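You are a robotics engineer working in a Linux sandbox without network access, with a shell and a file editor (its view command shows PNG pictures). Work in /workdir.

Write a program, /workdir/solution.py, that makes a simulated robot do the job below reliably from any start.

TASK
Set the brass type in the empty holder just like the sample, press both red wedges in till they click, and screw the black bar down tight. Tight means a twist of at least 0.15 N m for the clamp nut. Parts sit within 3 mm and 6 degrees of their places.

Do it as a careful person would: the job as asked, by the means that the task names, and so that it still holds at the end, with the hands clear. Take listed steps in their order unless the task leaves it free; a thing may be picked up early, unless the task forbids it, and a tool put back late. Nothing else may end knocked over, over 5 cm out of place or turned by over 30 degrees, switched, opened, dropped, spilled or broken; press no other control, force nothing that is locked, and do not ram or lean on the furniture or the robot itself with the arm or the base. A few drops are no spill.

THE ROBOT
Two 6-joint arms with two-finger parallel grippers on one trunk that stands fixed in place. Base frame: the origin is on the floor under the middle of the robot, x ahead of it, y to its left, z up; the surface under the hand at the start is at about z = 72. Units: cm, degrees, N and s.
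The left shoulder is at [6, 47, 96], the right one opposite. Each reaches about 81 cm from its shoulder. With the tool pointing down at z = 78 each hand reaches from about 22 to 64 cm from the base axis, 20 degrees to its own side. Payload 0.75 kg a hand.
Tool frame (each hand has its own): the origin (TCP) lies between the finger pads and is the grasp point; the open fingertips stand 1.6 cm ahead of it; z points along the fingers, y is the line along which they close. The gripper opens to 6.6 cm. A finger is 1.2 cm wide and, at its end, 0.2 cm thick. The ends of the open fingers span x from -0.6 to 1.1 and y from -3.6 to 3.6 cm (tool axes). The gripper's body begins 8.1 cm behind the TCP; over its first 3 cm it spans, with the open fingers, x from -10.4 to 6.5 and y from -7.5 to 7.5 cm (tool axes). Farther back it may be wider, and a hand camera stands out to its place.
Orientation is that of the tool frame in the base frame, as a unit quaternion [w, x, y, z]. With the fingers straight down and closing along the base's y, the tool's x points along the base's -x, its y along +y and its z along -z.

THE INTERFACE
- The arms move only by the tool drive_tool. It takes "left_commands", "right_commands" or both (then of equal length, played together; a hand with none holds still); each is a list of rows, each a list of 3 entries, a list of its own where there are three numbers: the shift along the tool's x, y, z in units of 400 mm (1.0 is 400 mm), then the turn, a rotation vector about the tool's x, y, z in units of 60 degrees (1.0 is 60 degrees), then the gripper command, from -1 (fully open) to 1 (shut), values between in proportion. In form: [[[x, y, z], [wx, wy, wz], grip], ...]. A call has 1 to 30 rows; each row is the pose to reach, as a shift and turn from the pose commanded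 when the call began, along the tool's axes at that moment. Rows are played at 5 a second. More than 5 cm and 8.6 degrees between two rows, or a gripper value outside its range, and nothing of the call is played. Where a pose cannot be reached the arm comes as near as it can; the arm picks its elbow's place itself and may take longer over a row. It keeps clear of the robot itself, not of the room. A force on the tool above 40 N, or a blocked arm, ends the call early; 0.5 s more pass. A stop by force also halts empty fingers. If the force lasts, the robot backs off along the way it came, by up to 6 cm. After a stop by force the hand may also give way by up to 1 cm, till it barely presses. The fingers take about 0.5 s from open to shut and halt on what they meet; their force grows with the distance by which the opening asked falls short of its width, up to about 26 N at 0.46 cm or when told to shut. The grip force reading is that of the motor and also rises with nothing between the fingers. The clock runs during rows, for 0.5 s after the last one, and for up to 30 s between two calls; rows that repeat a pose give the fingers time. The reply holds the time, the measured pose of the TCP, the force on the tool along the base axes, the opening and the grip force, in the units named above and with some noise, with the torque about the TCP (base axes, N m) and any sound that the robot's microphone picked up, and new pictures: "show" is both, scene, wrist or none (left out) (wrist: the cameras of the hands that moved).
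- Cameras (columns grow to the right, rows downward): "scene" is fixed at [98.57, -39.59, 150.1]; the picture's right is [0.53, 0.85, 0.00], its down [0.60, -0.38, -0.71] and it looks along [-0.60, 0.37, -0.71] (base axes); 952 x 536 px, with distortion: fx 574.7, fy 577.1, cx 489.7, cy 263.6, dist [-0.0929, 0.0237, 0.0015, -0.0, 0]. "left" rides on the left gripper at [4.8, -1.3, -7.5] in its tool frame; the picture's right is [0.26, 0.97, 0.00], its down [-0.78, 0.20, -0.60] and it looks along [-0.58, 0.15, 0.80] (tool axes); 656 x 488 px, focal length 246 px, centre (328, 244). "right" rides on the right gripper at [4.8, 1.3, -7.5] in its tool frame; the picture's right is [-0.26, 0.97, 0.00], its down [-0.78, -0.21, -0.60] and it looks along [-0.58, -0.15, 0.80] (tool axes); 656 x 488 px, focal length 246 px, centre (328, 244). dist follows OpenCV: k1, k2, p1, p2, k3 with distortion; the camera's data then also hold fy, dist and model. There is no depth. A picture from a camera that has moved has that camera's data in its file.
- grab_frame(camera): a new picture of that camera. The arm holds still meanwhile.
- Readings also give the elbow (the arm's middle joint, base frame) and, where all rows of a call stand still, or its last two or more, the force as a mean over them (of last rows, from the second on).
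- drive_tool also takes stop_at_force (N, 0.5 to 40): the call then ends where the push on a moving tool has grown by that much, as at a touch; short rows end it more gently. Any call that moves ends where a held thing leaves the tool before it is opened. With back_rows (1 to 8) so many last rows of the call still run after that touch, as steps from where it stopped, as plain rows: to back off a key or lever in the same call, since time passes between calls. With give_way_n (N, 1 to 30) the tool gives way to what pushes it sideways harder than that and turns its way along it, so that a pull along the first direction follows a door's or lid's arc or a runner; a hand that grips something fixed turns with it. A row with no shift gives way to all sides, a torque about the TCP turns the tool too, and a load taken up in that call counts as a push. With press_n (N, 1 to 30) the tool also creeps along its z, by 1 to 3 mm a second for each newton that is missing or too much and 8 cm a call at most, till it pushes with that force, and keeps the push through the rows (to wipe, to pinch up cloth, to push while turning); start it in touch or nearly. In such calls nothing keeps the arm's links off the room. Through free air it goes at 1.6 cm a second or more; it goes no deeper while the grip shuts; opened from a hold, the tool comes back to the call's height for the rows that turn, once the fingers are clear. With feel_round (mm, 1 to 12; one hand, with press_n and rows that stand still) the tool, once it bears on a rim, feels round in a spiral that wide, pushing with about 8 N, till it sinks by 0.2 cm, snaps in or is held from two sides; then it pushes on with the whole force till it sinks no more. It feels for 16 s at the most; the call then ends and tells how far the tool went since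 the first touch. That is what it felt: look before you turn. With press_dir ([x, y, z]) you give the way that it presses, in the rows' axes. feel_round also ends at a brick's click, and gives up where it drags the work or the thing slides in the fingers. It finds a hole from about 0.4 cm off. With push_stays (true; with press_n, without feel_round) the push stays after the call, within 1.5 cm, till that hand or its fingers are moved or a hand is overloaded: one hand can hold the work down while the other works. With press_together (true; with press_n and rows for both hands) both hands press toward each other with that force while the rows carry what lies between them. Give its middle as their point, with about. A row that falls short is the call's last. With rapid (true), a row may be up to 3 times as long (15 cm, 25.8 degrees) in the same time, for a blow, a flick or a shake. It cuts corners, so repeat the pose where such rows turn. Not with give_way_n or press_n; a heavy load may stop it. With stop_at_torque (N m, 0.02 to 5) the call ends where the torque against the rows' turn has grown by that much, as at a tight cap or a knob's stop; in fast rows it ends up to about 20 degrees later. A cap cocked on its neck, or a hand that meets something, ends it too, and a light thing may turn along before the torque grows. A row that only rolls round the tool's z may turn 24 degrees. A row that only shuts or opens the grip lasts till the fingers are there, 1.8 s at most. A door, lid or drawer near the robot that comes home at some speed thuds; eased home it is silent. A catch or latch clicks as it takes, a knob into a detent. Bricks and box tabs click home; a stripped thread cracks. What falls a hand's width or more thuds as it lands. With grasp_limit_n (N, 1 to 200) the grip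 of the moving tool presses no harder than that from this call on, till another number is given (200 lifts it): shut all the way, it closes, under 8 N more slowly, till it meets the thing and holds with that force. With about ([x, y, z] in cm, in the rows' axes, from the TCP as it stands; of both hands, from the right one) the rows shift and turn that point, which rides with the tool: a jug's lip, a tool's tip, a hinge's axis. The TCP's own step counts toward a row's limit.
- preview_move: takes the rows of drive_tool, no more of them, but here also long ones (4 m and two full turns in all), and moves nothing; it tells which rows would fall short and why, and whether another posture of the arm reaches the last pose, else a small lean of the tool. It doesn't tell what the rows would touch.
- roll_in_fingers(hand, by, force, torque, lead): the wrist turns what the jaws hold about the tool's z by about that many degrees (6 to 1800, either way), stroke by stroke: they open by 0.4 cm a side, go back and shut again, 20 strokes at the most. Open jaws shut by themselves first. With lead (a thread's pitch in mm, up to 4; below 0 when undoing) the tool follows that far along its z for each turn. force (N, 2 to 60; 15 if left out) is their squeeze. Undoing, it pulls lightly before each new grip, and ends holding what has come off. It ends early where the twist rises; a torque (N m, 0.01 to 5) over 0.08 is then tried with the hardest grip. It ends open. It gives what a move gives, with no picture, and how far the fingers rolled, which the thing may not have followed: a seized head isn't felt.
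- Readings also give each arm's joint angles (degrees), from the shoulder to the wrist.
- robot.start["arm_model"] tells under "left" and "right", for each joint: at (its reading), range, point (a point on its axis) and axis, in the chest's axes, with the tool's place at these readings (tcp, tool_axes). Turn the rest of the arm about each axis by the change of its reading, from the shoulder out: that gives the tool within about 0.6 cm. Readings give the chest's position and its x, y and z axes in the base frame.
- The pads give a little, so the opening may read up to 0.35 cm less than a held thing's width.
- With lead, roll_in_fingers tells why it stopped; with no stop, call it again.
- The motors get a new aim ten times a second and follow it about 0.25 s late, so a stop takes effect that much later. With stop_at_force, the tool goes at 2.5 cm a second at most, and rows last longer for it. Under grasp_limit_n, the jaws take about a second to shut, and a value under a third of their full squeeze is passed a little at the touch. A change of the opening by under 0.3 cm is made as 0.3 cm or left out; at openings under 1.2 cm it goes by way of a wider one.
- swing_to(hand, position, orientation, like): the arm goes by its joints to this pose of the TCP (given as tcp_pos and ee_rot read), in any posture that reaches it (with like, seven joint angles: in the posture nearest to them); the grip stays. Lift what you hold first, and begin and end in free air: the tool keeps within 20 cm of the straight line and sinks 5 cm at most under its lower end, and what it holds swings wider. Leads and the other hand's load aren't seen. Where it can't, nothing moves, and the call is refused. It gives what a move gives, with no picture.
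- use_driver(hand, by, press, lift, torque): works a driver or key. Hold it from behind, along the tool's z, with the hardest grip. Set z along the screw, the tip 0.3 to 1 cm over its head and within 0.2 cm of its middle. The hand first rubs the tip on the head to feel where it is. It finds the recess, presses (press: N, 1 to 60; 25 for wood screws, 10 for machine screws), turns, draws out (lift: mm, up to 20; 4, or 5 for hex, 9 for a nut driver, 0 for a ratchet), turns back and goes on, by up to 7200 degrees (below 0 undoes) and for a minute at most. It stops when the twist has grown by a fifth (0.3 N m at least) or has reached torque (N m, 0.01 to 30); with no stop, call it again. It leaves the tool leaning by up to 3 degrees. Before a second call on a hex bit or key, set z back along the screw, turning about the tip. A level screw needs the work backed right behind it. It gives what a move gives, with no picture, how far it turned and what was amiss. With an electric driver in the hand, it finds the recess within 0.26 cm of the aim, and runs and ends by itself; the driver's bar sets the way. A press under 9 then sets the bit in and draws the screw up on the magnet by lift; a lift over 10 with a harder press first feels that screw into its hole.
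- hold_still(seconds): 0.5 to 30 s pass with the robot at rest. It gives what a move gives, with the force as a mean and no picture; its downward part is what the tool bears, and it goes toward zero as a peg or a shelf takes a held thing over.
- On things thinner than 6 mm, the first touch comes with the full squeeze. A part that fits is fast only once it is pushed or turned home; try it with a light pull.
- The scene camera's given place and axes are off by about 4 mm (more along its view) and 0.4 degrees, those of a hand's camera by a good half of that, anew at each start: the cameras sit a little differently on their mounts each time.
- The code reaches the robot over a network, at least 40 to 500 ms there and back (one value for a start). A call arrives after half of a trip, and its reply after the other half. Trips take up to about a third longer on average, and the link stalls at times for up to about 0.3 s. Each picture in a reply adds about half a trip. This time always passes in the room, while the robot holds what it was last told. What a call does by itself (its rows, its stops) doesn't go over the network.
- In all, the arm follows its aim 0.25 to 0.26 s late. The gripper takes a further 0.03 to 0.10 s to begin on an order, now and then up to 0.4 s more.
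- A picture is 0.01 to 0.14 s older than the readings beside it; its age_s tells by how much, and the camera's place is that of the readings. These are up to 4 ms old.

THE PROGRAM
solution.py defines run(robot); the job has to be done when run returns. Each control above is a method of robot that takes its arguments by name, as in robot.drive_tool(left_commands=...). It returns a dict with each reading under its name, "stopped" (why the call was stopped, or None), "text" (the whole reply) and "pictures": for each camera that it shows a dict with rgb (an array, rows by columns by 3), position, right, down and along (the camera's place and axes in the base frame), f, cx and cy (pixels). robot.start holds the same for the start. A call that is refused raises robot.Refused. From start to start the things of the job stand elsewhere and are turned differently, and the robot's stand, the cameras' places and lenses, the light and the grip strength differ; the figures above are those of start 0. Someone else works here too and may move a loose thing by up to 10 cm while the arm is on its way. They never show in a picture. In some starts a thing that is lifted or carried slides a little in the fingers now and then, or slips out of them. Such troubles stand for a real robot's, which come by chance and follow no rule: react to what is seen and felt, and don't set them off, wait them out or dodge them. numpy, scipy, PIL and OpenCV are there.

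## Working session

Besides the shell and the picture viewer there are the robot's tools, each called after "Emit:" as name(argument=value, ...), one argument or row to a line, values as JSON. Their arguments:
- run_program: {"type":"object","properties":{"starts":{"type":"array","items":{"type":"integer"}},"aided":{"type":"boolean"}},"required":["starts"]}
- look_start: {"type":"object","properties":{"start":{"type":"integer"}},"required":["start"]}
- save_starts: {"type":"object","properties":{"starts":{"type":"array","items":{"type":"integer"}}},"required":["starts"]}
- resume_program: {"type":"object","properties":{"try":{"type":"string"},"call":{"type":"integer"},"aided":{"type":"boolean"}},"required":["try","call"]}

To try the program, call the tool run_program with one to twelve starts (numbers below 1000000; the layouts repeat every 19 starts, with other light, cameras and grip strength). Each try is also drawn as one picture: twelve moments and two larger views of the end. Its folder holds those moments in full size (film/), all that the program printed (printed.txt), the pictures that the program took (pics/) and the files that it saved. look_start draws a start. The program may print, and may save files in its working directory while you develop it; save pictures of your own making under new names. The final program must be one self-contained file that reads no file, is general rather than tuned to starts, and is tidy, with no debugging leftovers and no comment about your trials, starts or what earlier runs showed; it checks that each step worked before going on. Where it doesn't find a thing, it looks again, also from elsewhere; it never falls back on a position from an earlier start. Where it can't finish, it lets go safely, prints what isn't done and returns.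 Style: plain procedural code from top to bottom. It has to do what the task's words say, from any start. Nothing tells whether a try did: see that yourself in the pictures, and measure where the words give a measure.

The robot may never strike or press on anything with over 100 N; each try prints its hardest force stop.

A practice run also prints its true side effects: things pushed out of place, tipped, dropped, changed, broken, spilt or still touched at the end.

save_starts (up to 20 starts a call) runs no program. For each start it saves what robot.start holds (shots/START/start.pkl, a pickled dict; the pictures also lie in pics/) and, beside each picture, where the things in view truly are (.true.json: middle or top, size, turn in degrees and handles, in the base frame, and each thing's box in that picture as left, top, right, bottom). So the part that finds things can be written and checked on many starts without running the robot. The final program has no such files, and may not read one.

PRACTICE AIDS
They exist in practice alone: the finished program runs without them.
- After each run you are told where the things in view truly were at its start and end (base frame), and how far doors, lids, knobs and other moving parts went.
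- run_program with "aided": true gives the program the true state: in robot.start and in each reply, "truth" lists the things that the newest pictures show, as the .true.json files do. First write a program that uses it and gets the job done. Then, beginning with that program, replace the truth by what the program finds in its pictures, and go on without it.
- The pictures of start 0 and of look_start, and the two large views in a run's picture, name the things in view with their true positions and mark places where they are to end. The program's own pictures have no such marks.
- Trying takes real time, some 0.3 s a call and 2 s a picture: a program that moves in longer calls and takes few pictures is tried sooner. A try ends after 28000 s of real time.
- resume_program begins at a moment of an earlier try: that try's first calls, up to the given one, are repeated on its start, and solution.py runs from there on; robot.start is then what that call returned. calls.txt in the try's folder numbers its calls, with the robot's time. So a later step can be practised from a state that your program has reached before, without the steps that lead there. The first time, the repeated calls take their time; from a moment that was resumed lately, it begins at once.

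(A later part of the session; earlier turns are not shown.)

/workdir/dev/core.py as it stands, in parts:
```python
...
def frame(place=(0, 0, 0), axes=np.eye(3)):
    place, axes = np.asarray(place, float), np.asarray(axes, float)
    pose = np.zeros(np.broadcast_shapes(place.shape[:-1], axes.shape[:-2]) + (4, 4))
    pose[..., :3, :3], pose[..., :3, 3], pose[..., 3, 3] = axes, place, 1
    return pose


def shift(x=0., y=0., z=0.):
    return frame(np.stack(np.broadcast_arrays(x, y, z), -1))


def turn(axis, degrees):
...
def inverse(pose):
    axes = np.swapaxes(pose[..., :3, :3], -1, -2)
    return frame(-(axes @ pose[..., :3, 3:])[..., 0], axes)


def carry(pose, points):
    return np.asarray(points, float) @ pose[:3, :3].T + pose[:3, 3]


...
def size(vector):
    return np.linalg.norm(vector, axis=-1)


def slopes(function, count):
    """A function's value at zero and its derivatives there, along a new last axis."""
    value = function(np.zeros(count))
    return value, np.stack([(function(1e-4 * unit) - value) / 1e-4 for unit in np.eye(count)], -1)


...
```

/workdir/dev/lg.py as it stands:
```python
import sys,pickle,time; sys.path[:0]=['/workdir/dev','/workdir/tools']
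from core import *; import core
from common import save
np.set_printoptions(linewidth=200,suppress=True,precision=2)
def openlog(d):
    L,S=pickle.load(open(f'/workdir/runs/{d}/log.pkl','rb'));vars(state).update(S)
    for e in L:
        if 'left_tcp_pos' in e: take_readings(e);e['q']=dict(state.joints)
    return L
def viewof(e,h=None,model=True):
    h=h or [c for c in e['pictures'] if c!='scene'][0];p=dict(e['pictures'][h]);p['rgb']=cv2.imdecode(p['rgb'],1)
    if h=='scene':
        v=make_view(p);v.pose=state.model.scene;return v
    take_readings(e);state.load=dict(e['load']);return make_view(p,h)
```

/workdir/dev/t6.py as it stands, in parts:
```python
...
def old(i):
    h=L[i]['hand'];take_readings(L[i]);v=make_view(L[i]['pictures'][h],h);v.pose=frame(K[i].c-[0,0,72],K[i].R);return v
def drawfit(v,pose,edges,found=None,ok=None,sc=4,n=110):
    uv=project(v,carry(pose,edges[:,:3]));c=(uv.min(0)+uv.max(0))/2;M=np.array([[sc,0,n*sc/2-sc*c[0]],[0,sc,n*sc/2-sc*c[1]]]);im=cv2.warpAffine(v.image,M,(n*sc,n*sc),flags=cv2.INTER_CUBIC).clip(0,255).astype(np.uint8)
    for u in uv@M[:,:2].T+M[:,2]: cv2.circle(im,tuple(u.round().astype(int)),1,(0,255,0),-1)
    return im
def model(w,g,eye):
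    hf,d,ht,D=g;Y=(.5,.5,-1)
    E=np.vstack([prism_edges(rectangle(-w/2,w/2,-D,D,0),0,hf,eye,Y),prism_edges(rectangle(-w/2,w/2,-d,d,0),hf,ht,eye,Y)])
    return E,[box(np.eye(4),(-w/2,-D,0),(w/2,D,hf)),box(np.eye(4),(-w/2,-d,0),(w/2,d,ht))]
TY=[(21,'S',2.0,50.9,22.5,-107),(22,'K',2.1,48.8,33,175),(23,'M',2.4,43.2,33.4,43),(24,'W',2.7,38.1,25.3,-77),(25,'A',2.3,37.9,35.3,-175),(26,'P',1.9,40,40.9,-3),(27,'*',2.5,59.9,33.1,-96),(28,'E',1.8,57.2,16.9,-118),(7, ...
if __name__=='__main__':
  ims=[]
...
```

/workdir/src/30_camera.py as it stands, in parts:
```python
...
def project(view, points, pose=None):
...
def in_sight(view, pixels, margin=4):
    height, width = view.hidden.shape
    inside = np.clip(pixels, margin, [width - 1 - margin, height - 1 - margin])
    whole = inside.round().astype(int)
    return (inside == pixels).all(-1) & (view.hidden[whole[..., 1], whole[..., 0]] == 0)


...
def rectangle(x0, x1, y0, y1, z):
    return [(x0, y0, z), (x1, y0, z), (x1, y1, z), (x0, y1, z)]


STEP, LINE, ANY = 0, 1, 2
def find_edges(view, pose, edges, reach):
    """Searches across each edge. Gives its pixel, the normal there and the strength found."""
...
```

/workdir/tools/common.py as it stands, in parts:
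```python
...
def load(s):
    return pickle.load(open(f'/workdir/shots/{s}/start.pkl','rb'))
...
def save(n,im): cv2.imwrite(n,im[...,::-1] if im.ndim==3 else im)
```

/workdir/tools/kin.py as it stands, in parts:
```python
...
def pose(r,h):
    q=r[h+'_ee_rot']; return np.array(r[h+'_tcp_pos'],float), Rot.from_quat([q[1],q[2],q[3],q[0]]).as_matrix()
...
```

View /workdir/v/m.png

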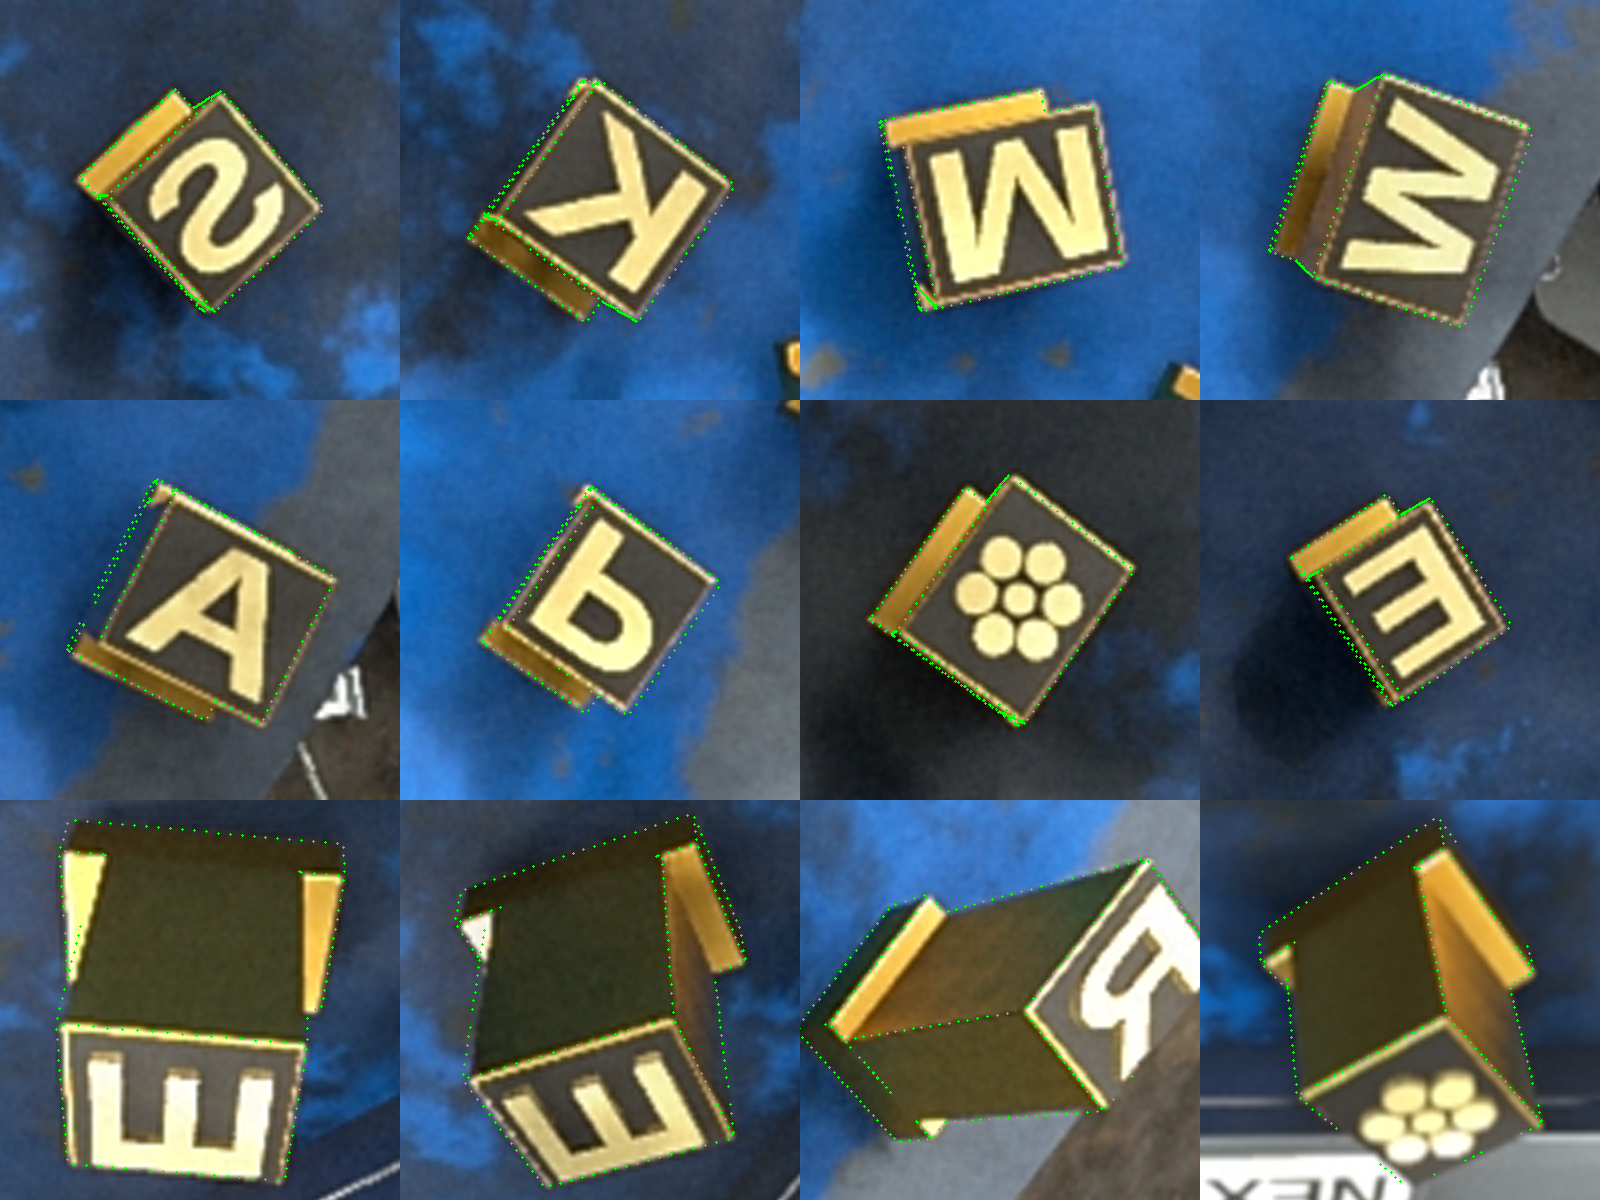

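```bash
cd /workdir; cat > dev/t8.py <<'E'
from t6 import *
P=pickle.load(open('/workdir/v/typeposes.pkl','rb'));S=100
gx,gy=np.meshgrid(np.arange(-1.5,1.5,1/S)+.5/S,-np.arange(-1.2,1.2,1/S)-.5/S);ims=[]
def rect(v,p,z=3.27):
    uv=project(v,carry(p,np.stack([gx,gy,0*gx+z],-1))).astype(np.float32);return cv2.remap(v.image,uv[...,0],uv[...,1],cv2.INTER_CUBIC)
for k,t in enumerate(TY): ims.append(rect(old(t[0]),P[k]).clip(0,255).astype(np.uint8))
for i in K:
    v=old(i);d=carry(inverse(P[10]),v.pose[:3,3])-[0,0,3.3];uv=project(v,carry(P[10],[[0,0,3.3]]))
    if in_sight(v,uv,25)[0] and d[2]/size(d)>.75 and size(d)<21 and len(ims)<18: print(i,d);ims.append(rect(v,P[10]).clip(0,255).astype(np.uint8))
while len(ims)%6: ims.append(ims[0]*0)
save('/workdir/v/m.png',np.vstack([np.hstack(ims[i:i+6]) for i in range(0,len(ims),6)]))
E
python dev/t8.py
```

```text
(no output)
```

View /workdir/v/m.png

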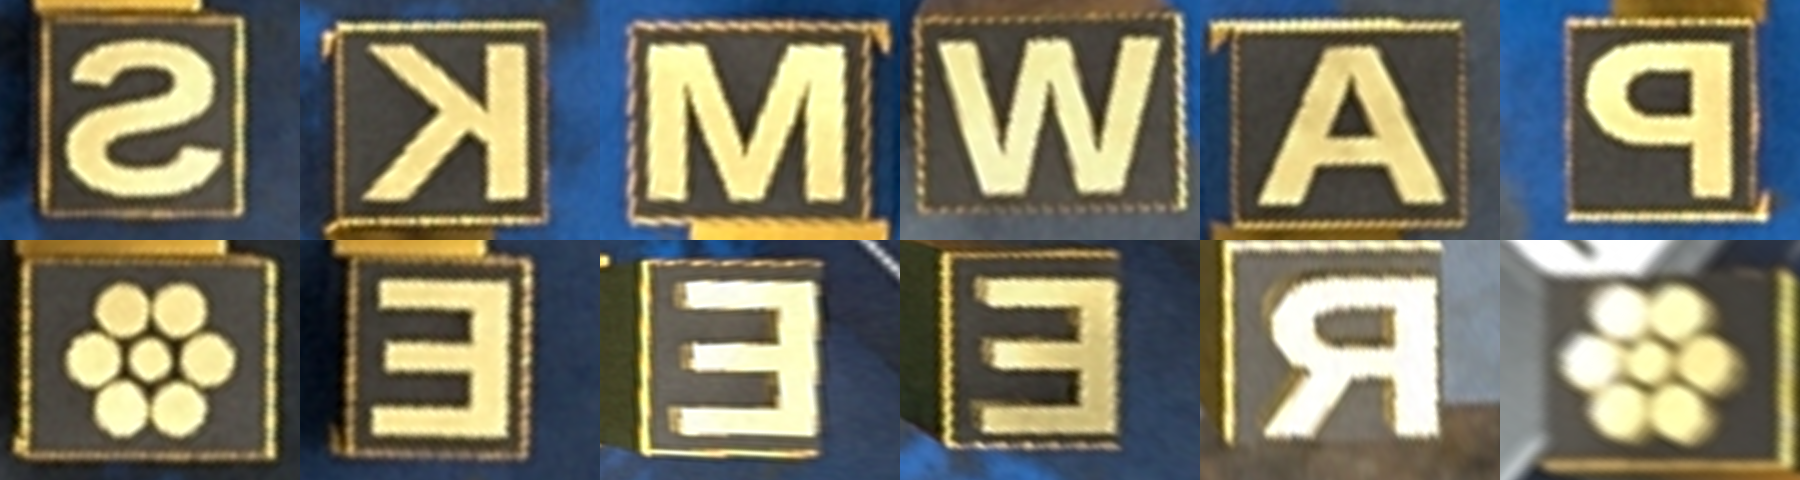

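```bash
cd /workdir; cat > dev/t9.py <<'E'
from t8 import *
out={};vis=[]
def outline(im,w,eps=1.6):
    b=cv2.GaussianBlur(im,(0,0),1.5);inside=(abs(gx)<w/2-.1)&(abs(gy)<.9);lo,hi=np.percentile(b[inside],[15,88]);m=((b>(lo+hi)/2)&inside).astype(np.uint8)
    cs,hi_=cv2.findContours(m,cv2.RETR_CCOMP,cv2.CHAIN_APPROX_NONE);cs=[c for c in cs if cv2.contourArea(c)>200]
    allp=np.vstack(cs)[:,0];c0=(allp.min(0)+allp.max(0))/2;res=[]
    for c in cs:
        p=(cv2.approxPolyDP(c,eps,True)[:,0]-c0)*[1,-1];res.append(p.round().astype(int))
    return res
for k in (0,1,2,3,4,5,7,10):
    t=TY[k];im=rect(old(t[0]),P[k]);out[t[1]]=outline(im[...,2] if k==10 else im[...,1],t[2]+.1,2.2)
    print(t[1],[p.tolist() for p in out[t[1]]])
E
python dev/t9.py
```

```text
S [[[-69, 66], [-81, 50], [-81, 40], [-49, 36], [-33, 52], [-2, 54], [12, 50], [19, 42], [19, 34], [12, 26], [2, 22], [-50, 12], [-70, 4], [-87, -16], [-85, -48], [-65, -66], [-35, -76], [21, -74], [48, -62], [65, -42], [63, -32], [31, -28], [18, -42], [9, -48], [-23, -50], [-44, -44], [-49, -38], [-51, -30], [-37, -16], [21, -4], [47, 8], [57, 24], [58, 42], [53, 56], [31, 72], [3, 78], [-45, 76]], [[82, 90], [80, -90], [86, -90], [88, 80], [86, 90]]]
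K [[[77, 76], [41, 76], [41, 14], [38, 12], [-33, 74], [-74, 76], [-75, 72], [-11, 18], [-7, 10], [-81, -76], [-40, -76], [21, -10], [41, -22], [41, -74], [44, -78], [78, -76], [81, -48]]]
M [[[-97, 75], [-99, -22], [-96, -76], [-65, -78], [-61, -74], [-59, 28], [-52, 17], [-16, -75], [3, -78], [17, -74], [53, 20], [59, 26], [61, -74], [63, -77], [96, -75], [99, 60], [95, 76], [59, 78], [42, 75], [-1, -31], [-41, 75], [-47, 78], [-93, 78]]]
W [[[99, 72], [86, 75], [64, 72], [39, -37], [35, -33], [31, -6], [14, 46], [12, 64], [6, 72], [-31, 70], [-57, -37], [-62, -29], [-62, -19], [-79, 37], [-84, 66], [-89, 70], [-118, 69], [-120, 64], [-103, 11], [-97, -20], [-77, -78], [-71, -82], [-36, -79], [-9, 27], [19, -77], [25, -80], [59, -79], [65, -71]], [[117, 82], [120, -47], [120, 82]]]
A [[[22, 78], [-23, 76], [-27, 72], [-90, -69], [-91, -78], [-51, -77], [-38, -44], [-32, -39], [-18, -38], [34, -39], [52, -75], [92, -75], [84, -48], [52, 13], [50, 25], [27, 73]], [[1, 47], [24, -9], [21, -12], [-21, -13], [-24, -10], [-4, 42]]]
P [[[-60, 60], [-70, 46], [-72, 20], [-70, 10], [-58, -7], [-30, -23], [32, -24], [36, -75], [70, -77], [72, -69], [70, 74], [54, 77], [-12, 77], [-42, 72]], [[-32, 34], [-24, 44], [-10, 50], [28, 50], [34, 46], [34, 6], [28, 2], [-14, 3], [-26, 9], [-32, 19]]]
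E [[[-58, 78], [-60, 76], [-60, 54], [-58, 52], [26, 50], [32, 46], [32, 18], [28, 14], [-52, 16], [-56, 6], [-56, -6], [-52, -12], [28, -12], [30, -16], [30, -44], [24, -50], [-66, -48], [-68, -52], [-68, -74], [34, -78], [66, -76], [68, 74], [64, 78]]]
R [[[-68, 58], [-80, 38], [-78, 18], [-62, -4], [-46, -10], [-42, -18], [-86, -72], [-84, -78], [-42, -78], [0, -20], [38, -18], [42, -22], [44, -30], [44, -70], [46, -76], [74, -78], [86, -74], [84, 70], [82, 78], [-16, 78], [-48, 72]], [[44, 48], [44, 14], [40, 8], [-16, 8], [-28, 12], [-38, 22], [-38, 40], [-16, 50], [30, 52]]]
```

```bash
cd /workdir; cat > dev/t10.py <<'E'
from t6 import *
from scipy.optimize import minimize
def circ(x,y,r,n=20): a=np.arange(n)*2*np.pi/n;return np.c_[x+r*np.cos(a),y+r*np.sin(a),0*a]
def pfit(model,p0,views,reaches=(5,4,3,2,2),show=None):
    names=list(p0);x=np.array([p0[n] for n in names]+[0.]*3*len(views),float);m=len(names);x0=x.copy()
    P=lambda x:Record(**dict(zip(names,x)))
    for reach in reaches:
        O=[]
        for k,v in enumerate(views):
            T=frame(x[m+3*k:m+3*k+3]);p=P(x);E=model(p,v.pose[:3,3],p);f,nr,s=find_edges(v,T,E,reach);O.append((s>6,f,nr,p))
        def res(dx):
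            X=x+dx;return np.concatenate([((project(v,model(P(X),v.pose[:3,3],p)[:,:3]+X[m+3*k:m+3*k+3])-f)*nr).sum(1)[ok] for k,(v,(ok,f,nr,p)) in enumerate(zip(views,O))])
        for it in range(3):
            r,J=slopes(res,len(x));w=1/(1+(r/(.2*reach))**2);pr=np.r_[[.5]*m,[1500]*3*len(views)]
            x=x-np.linalg.solve(J.T@(J*w[:,None])+np.diag(pr),J.T@(w*r)+pr*(x-x0))
    print(len(r),np.median(abs(r)).round(2),{n:round(float(a),3) for n,a in zip(names,x)});return P(x)
def seg(a,b,c,n):
    a=np.array(a,float);b=np.array(b,float);t=(np.arange(n)+.5)[:,None]/n;return np.c_[a+(b-a)*t,np.tile((b-a)/size(b-a),(n,1)),np.tile(c,(n,1))]
def ring(x,y,z,r,c,n=24):
    a=np.arange(n)*2*np.pi/n;return np.c_[x+r*np.cos(a),y+r*np.sin(a),z+0*a,-np.sin(a),np.cos(a),0*a,np.tile(c,(n,1))]
def tf(T,E): return np.c_[carry(T,E[:,:3]),E[:,3:6]@T[:3,:3].T,E[:,6:]]
A=(.6,.6,.6,ANY)
def bar(p,eye,p0):
    R=rectangle(-p.l,p.l,-p.w,p.w,p.t);E=[seg(R[i],R[(i+1)%4],A,40 if i%2==0 else 8) for i in range(4)]
    E+=[ring(s*p.h,0,p.t,p.rh,(-.3,-.3,-.3,STEP)) for s in (-1,1)]+[ring(0,0,p.kt,p.kr,A)]
    return tf(shift(p.x,p.y,0)@turn(2,p.yaw),np.vstack(E))
def studs(p,eye,p0):
    E=[]
    for s in (-1,1):
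        c=np.array([p.x,p.y+s*p.sy,0]);d=eye-c;d[2]=0;n=np.cross([0,0,1],d/size(d))
        E+=[seg(c+k*p.r*n+[0,0,2.2],c+k*p.r*n+[0,0,3.9],A,8) for k in (-1,1)]
    return np.vstack(E)
if __name__=='__main__':
    V=[old(i) for i in (46,47,49,50,51)]
    p=pfit(bar,dict(x=43.15,y=-33.45,yaw=-87,l=11.4,w=1.35,t=.5,h=10.5,rh=.35,kt=2.4,kr=.7),V)
    ims=[drawfit(v,np.eye(4),bar(p,0,p)[-72:-48] if k in(0,2) else bar(p,0,p)[-24:],n=80,sc=4) for k,v in enumerate(V)]
    V2=[old(i) for i in (3,4,5,43,53,44,47,29,9)]
    def patch(v,P,n=80,sc=4): return drawfit(v,np.eye(4),np.array([P,np.add(P,[0,0,-2.48])]),n=n,sc=sc)
    for v in V2:
        for s in (-1,1):
            P=np.array([51.3+.03,-.15+s*10.5+.0,4.3])
            if in_sight(v,project(v,P[None]),20)[0] and size(P-v.pose[:3,3])<17: ims.append(patch(v,P))
    for i in (47,49,50,51):
        v=old(i)
        for s in (-1,1):
            P=np.array([53.8,-29.1+s*10.5,4.3])
            if in_sight(v,project(v,P[None]),10)[0] and size(P-v.pose[:3,3])<22: ims.append(patch(v,P))
    while len(ims)%5: ims.append(ims[0]*0)
    save('/workdir/v/m.png',np.vstack([np.hstack(ims[i:i+5]) for i in range(0,len(ims),5)]))
E
python dev/t10.py; python tools/g.py | head -1
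```

```text
676 0.21 {'x': 43.063, 'y': -33.573, 'yaw': -87.333, 'l': 11.393, 'w': 1.335, 't': 0.895, 'h': 10.219, 'rh': 0.336, 'kt': 2.317, 'kr': 0.698}
n 2847 med 0.09 {'X': 51.881, 'Y': -0.323, 'w': 4.809, 'l': 12.047, 'top': 73.832, 'floor': 73.192, 'xi': 1.079, 'xo': 4.001, 'y0': -6.976, 'y1': 6.974, 'mx': 2.54, 'mw': 1.001, 'm0': 5.404, 'm1': 6.901}
```

```bash
cd /workdir && ls && wc -l src/*.py dev/*.py
```

```text
build.py
dev
pics
runs
shots
solution.py
src
start0
tools
v
   75 src/10_geometry.py
  181 src/20_arm.py
  149 src/30_camera.py
  184 src/40_calibrate.py
  589 dev/core.py
   40 dev/e1.py
   27 dev/e2.py
   33 dev/e3.py
   35 dev/harness.py
   14 dev/lg.py
   34 dev/mock.py
   10 dev/t1.py
   49 dev/t10.py
    5 dev/t2.py
   18 dev/t3.py
   14 dev/t4.py
    7 dev/t5.py
   20 dev/t6.py
   34 dev/t7.py
   11 dev/t8.py
   12 dev/t9.py
 1541 total
```

```bash
cd /workdir && cat src/10_geometry.py src/20_arm.py
```

```text
"""Sets the brass type like the sample, wedges both rows and screws the bar down.

Lengths are in cm and angles in degrees. Poses are 4 x 4 matrices in the holder's frame: its origin
lies on the table under the holder's middle, y runs along the channels toward the wedges, z is up.
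"""
import itertools
from types import SimpleNamespace as Record

import cv2
import numpy as np
from scipy.spatial.transform import Rotation

state = Record()


class Trouble(Exception):
    """A step did not work out."""


# ---------------------------------------------------------------- poses

def frame(place=(0, 0, 0), axes=np.eye(3)):
    place, axes = np.asarray(place, float), np.asarray(axes, float)
    pose = np.zeros(np.broadcast_shapes(place.shape[:-1], axes.shape[:-2]) + (4, 4))
    pose[..., :3, :3], pose[..., :3, 3], pose[..., 3, 3] = axes, place, 1
    return pose


def shift(x=0., y=0., z=0.):
    return frame(np.stack(np.broadcast_arrays(x, y, z), -1))


def turn(axis, degrees):
    angle = np.radians(degrees)
    pose = np.zeros(np.shape(angle) + (4, 4))
    i, j = (axis + 1) % 3, (axis + 2) % 3
    pose[..., axis, axis] = pose[..., 3, 3] = 1
    pose[..., i, i] = pose[..., j, j] = np.cos(angle)
    pose[..., j, i] = np.sin(angle)
    pose[..., i, j] = -np.sin(angle)
    return pose


def inverse(pose):
    axes = np.swapaxes(pose[..., :3, :3], -1, -2)
    return frame(-(axes @ pose[..., :3, 3:])[..., 0], axes)


def carry(pose, points):
    return np.asarray(points, float) @ pose[:3, :3].T + pose[:3, 3]


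def nudged(pose, step):
    """The pose shifted by step[:3] and turned about its own origin by step[3:], in fixed axes."""
    step = np.array(step, float)
    axes = Rotation.from_rotvec(step[..., 3:], degrees=True).as_matrix() @ pose[..., :3, :3]
    return frame(pose[..., :3, 3] + step[..., :3], axes)


def gap(start, end):
    """The step that nudges start into end."""
    axes = end[..., :3, :3] @ np.swapaxes(start[..., :3, :3], -1, -2)
    return np.concatenate([end[..., :3, 3] - start[..., :3, 3],
                           Rotation.from_matrix(axes).as_rotvec(degrees=True)], -1)


def size(vector):
    return np.linalg.norm(vector, axis=-1)


def slopes(function, count):
    """A function's value at zero and its derivatives there, along a new last axis."""
    value = function(np.zeros(count))
    return value, np.stack([(function(1e-4 * unit) - value) / 1e-4 for unit in np.eye(count)], -1)


# ---------------------------------------------------------------- the arms

HANDS = ("left", "right")
SHOULDER = {"left": shift(6, 47, 96), "right": shift(6, -47, 96)}
JOINT_SIGN = {"left": np.array([-1, 1, 1, -1, 1, -1.]), "right": np.ones(6)}
UPPER_ARM, FOREARM, HAND_LENGTH, ELBOW_OFFSET = 30.594, 30.0, 19.974, 11.31
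JOINT_LOW = np.array([-120, -95, 13, -120, 8, -171.])
JOINT_HIGH = np.array([120, 66, 160, 120, 122, 171.])
FULL_OPENING = 6.6
MASSES = np.array([1.0, 1.2, 0.45, -0.02])
SAG = np.array([0, .16, .1, 0, 0, 0])
FRICTION = np.array([.28, .7, .42, .25, .2, .2])
FRICTION_UNDER_LOAD = np.zeros(6)
STIFFNESS = np.array([43, 265, 227, 10.4, 37.1, 10.4]) * np.pi / 180


def arm_chain(q):
    """Joint axes, a point on each and the tool's pose, all from the shoulder."""
    q = np.asarray(q, float)
    waist = turn(2, q[..., 0])
    upper = waist @ turn(1, q[..., 1] + ELBOW_OFFSET - 90)
    fore = waist @ turn(1, q[..., 1] + q[..., 2] - 90)
    rolled = fore @ turn(0, q[..., 3])
    hand = rolled @ turn(1, q[..., 4])
    elbow = UPPER_ARM * upper[..., :3, 0]
    wrist = elbow + FOREARM * fore[..., :3, 0]
    axes = [waist[..., :3, 2], waist[..., :3, 1], waist[..., :3, 1], fore[..., :3, 0], rolled[..., :3, 1],
            hand[..., :3, 0]]
    tool = frame(wrist + HAND_LENGTH * hand[..., :3, 0], (hand @ turn(0, q[..., 5]) @ turn(1, 90))[..., :3, :3])
    return np.stack(axes, -2), np.stack([0 * elbow, 0 * elbow, elbow, wrist, wrist, wrist], -2), tool


def arm_angles(tool):
    """Joint angles for a tool pose given from the shoulder; NaN where it is out of reach."""
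    wrist = tool[..., :3, 3] - HAND_LENGTH * tool[..., :3, 2]
    span = size(wrist)
    pitch = np.arctan2(size(wrist[..., :2]), wrist[..., 2])
    with np.errstate(invalid="ignore"):
        upper = np.degrees(pitch - np.arccos((UPPER_ARM**2 + span**2 - FOREARM**2) / (2 * UPPER_ARM * span)))
        fore = np.degrees(pitch + np.arccos((FOREARM**2 + span**2 - UPPER_ARM**2) / (2 * FOREARM * span)))
    waist = np.degrees(np.arctan2(wrist[..., 1], wrist[..., 0]))
    m = turn(1, 90 - fore) @ turn(2, -waist) @ tool @ turn(1, -90)
    last = np.degrees([np.arctan2(m[..., 1, 0], -m[..., 2, 0]), np.arccos(np.clip(m[..., 0, 0], -1, 1)),
                       np.arctan2(m[..., 0, 1], m[..., 0, 2])])
    return np.stack([waist, upper - ELBOW_OFFSET, fore - upper + ELBOW_OFFSET, *last], -1)


def weight_levers(q):
    """Torque (N m) on each joint from 1 kg at the elbow, the wrist, the TCP and 1 m beside the TCP."""
    axes, pivots, tool = arm_chain(q)
    points = np.stack([pivots[..., 2, :], pivots[..., 3, :], tool[..., :3, 3]], -2)
    arms = points[..., None, :, :] - pivots[..., :, None, :]
    arms[..., 3:, 0, :] = 0
    arms = np.concatenate([arms, 100 * tool[..., None, None, :3, 0] + 0 * arms[..., :1, :]], -2)
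    return .0981 * (arms[..., 0] * axes[..., None, 1] - arms[..., 1] * axes[..., None, 0])


def weight_torques(hand, q):
    return weight_levers(q) @ (MASSES + [0, 0, state.load[hand], 0])


def jacobian(q, point):
    """Motion (cm, degrees) of a point fixed in the tool, per degree of each joint, in base axes."""
    axes, pivots, tool = arm_chain(q)
    return np.vstack([np.radians(np.cross(axes, carry(tool, point) - pivots)).T, axes.T])


def tool_pose(hand, q, model=None):
    """Where the tool truly is when the joints read q."""
    arm = (model or state.model).arms[hand]
    return arm.shoulder @ arm_chain(q + arm.offset + arm.flex * weight_torques(hand, q))[2]


def joints_for(hand, tool):
    """What the joints read when the tool truly has this pose."""
    arm = state.model.arms[hand]
    q = arm_angles(inverse(arm.shoulder) @ tool) - arm.offset
    return q - arm.flex * weight_torques(hand, q - arm.flex * weight_torques(hand, q))


def joint_room(q):
    """Degrees left to the nearest joint limit; negative where the pose is out of reach."""
    return np.nan_to_num(np.minimum(q - JOINT_LOW, JOINT_HIGH - q).min(-1), nan=-99)


def take_readings(reply):
    state.reply = reply
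    for hand in HANDS:
        q = np.delete(reply[hand + "_joint angles"], 2) * JOINT_SIGN[hand]
        w, x, y, z = reply[hand + "_ee_rot"]
        read = frame(reply[hand + "_tcp_pos"], Rotation.from_quat([x, y, z, w]).as_matrix())
        miss = gap(SHOULDER[hand] @ arm_chain(q)[2], read)
        weights = np.array([100, 100, 100, 15, 15, 15.])
        slope = jacobian(q, (0, 0, 0)) * weights[:, None]
        state.joints[hand] = q + np.linalg.solve(slope.T @ slope + 900 * np.eye(6), slope.T @ (miss * weights))
        state.opening[hand] = reply[hand + "_width"]


def play(hand, aims, **options):
    """Sends joint aims to an arm, one a row. Tells whether all of them were played."""
    poses, last = [], state.aim[hand]
    for aim in aims:
        step = gap(*arm_chain([last, aim])[2])
        count = int(max(size(step[:3]) / 4.8, size(step[3:]) / 8.3)) + 1
        poses += list(np.linspace(last, aim, count + 1)[1:])
        last = aim
    for first in range(0, len(poses), 30):
        part = np.array(poses[first:first + 30])
        steps = gap(np.eye(4), inverse(arm_chain(state.aim[hand])[2]) @ arm_chain(part)[2])
        grip = float(np.clip(1 - 2 * state.asked[hand] / FULL_OPENING, -1, 1))
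        rows = [[(step[:3] / 40).tolist(), (step[3:] / 60).tolist(), grip] for step in steps]
        reply = state.robot.drive_tool(**{hand + "_commands": rows}, **options)
        take_readings(reply)
        state.aim[hand] = part[-1]
        if reply["stopped"] or "out of reach" in reply["text"]:
            reset_aim(hand)
            return False
    return True


def reset_aim(hand):
    """Makes the robot's commanded pose a known one again, without moving the arm."""
    q = state.joints[hand]
    state.aim[hand] = q - SAG * weight_torques(hand, q)
    pose = SHOULDER[hand] @ arm_chain(state.aim[hand])[2]
    orientation = np.roll(Rotation.from_matrix(pose[:3, :3]).as_quat(), 1)
    take_readings(state.robot.swing_to(hand=hand, position=pose[:3, 3].tolist(), orientation=orientation.tolist()))


def aims_for(hand, path):
    """Aims that lead the soft joints along a path of readings, against sag and friction."""
    load = weight_torques(hand, path)
    sag, friction = SAG * load, FRICTION + FRICTION_UNDER_LOAD * abs(load)
    last = state.joints[hand]
    lead = np.clip((state.aim[hand] - last + sag[0]) / friction[0], -1, 1)
    aims = []
    for q, down, drag in zip(path, sag, friction):
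        lead = np.clip(lead + (q - last) / .03, -1, 1)
        aims.append(q - down + lead * drag)
        last = q
    return np.array(aims)


def follow(hand, corners, speed=20., rest=1, **options):
    """Moves through joint readings at a speed (cm/s), easing in and out."""
    corners = np.vstack([state.joints[hand], corners])
    fine = np.vstack([np.linspace(a, b, 8, endpoint=False) for a, b in zip(corners, corners[1:])] + [corners[-1]])
    tools = arm_chain(fine)[2]
    steps = gap(tools[:-1], tools[1:])
    rows = np.r_[0, np.cumsum(np.maximum(size(steps[:, :3]) * 5 / speed, size(steps[:, 3:]) / 7.6) + 1e-6)]
    count = int(rows[-1] + 2)
    pace = np.cumsum(np.minimum(1, np.minimum(np.arange(1, count + 1) / 2, np.arange(count, 0, -1) / 3)))
    path = np.stack([np.interp(pace / pace[-1] * rows[-1], rows, column) for column in fine.T], -1)
    aims = aims_for(hand, path)
    return play(hand, list(aims) + [aims[-1]] * rest, **options)


def settle(hand, tool, point=(0, 0, 0), within=.05, tries=5):
    """Creeps up on a tool pose till a point of the tool is within reach of its place."""
    goal = joints_for(hand, tool)
    weights = np.array([1, 1, 1, .1, .1, .1])
    for attempt in range(tries + 1):
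        q = state.joints[hand]
        slope = jacobian(q, point) * weights[:, None]
        miss = slope @ (goal - q)
        if size(miss[:3]) < within and size(miss[3:]) < 2 * within or attempt == tries:
            return size(miss[:3])
        step = goal - q
        for joint in np.argsort(abs(step) * size(slope.T)):
            rest = np.where((np.arange(6) == joint) | (step == 0), 0, 1.)
            trial = np.linalg.lstsq(slope * rest, miss, rcond=1e-3)[0] * rest
            if size(miss - slope @ trial) < .4 * within:
                step = trial
        load = weight_torques(hand, q)
        way = np.sign(step)
        lead = state.aim[hand] - q
        needed = -SAG * load + .85 * way * (FRICTION + FRICTION_UNDER_LOAD * abs(load))
        lead = np.where(way * (needed - lead) > 0, needed, lead)
        play(hand, [q + step + lead] * 2)
```

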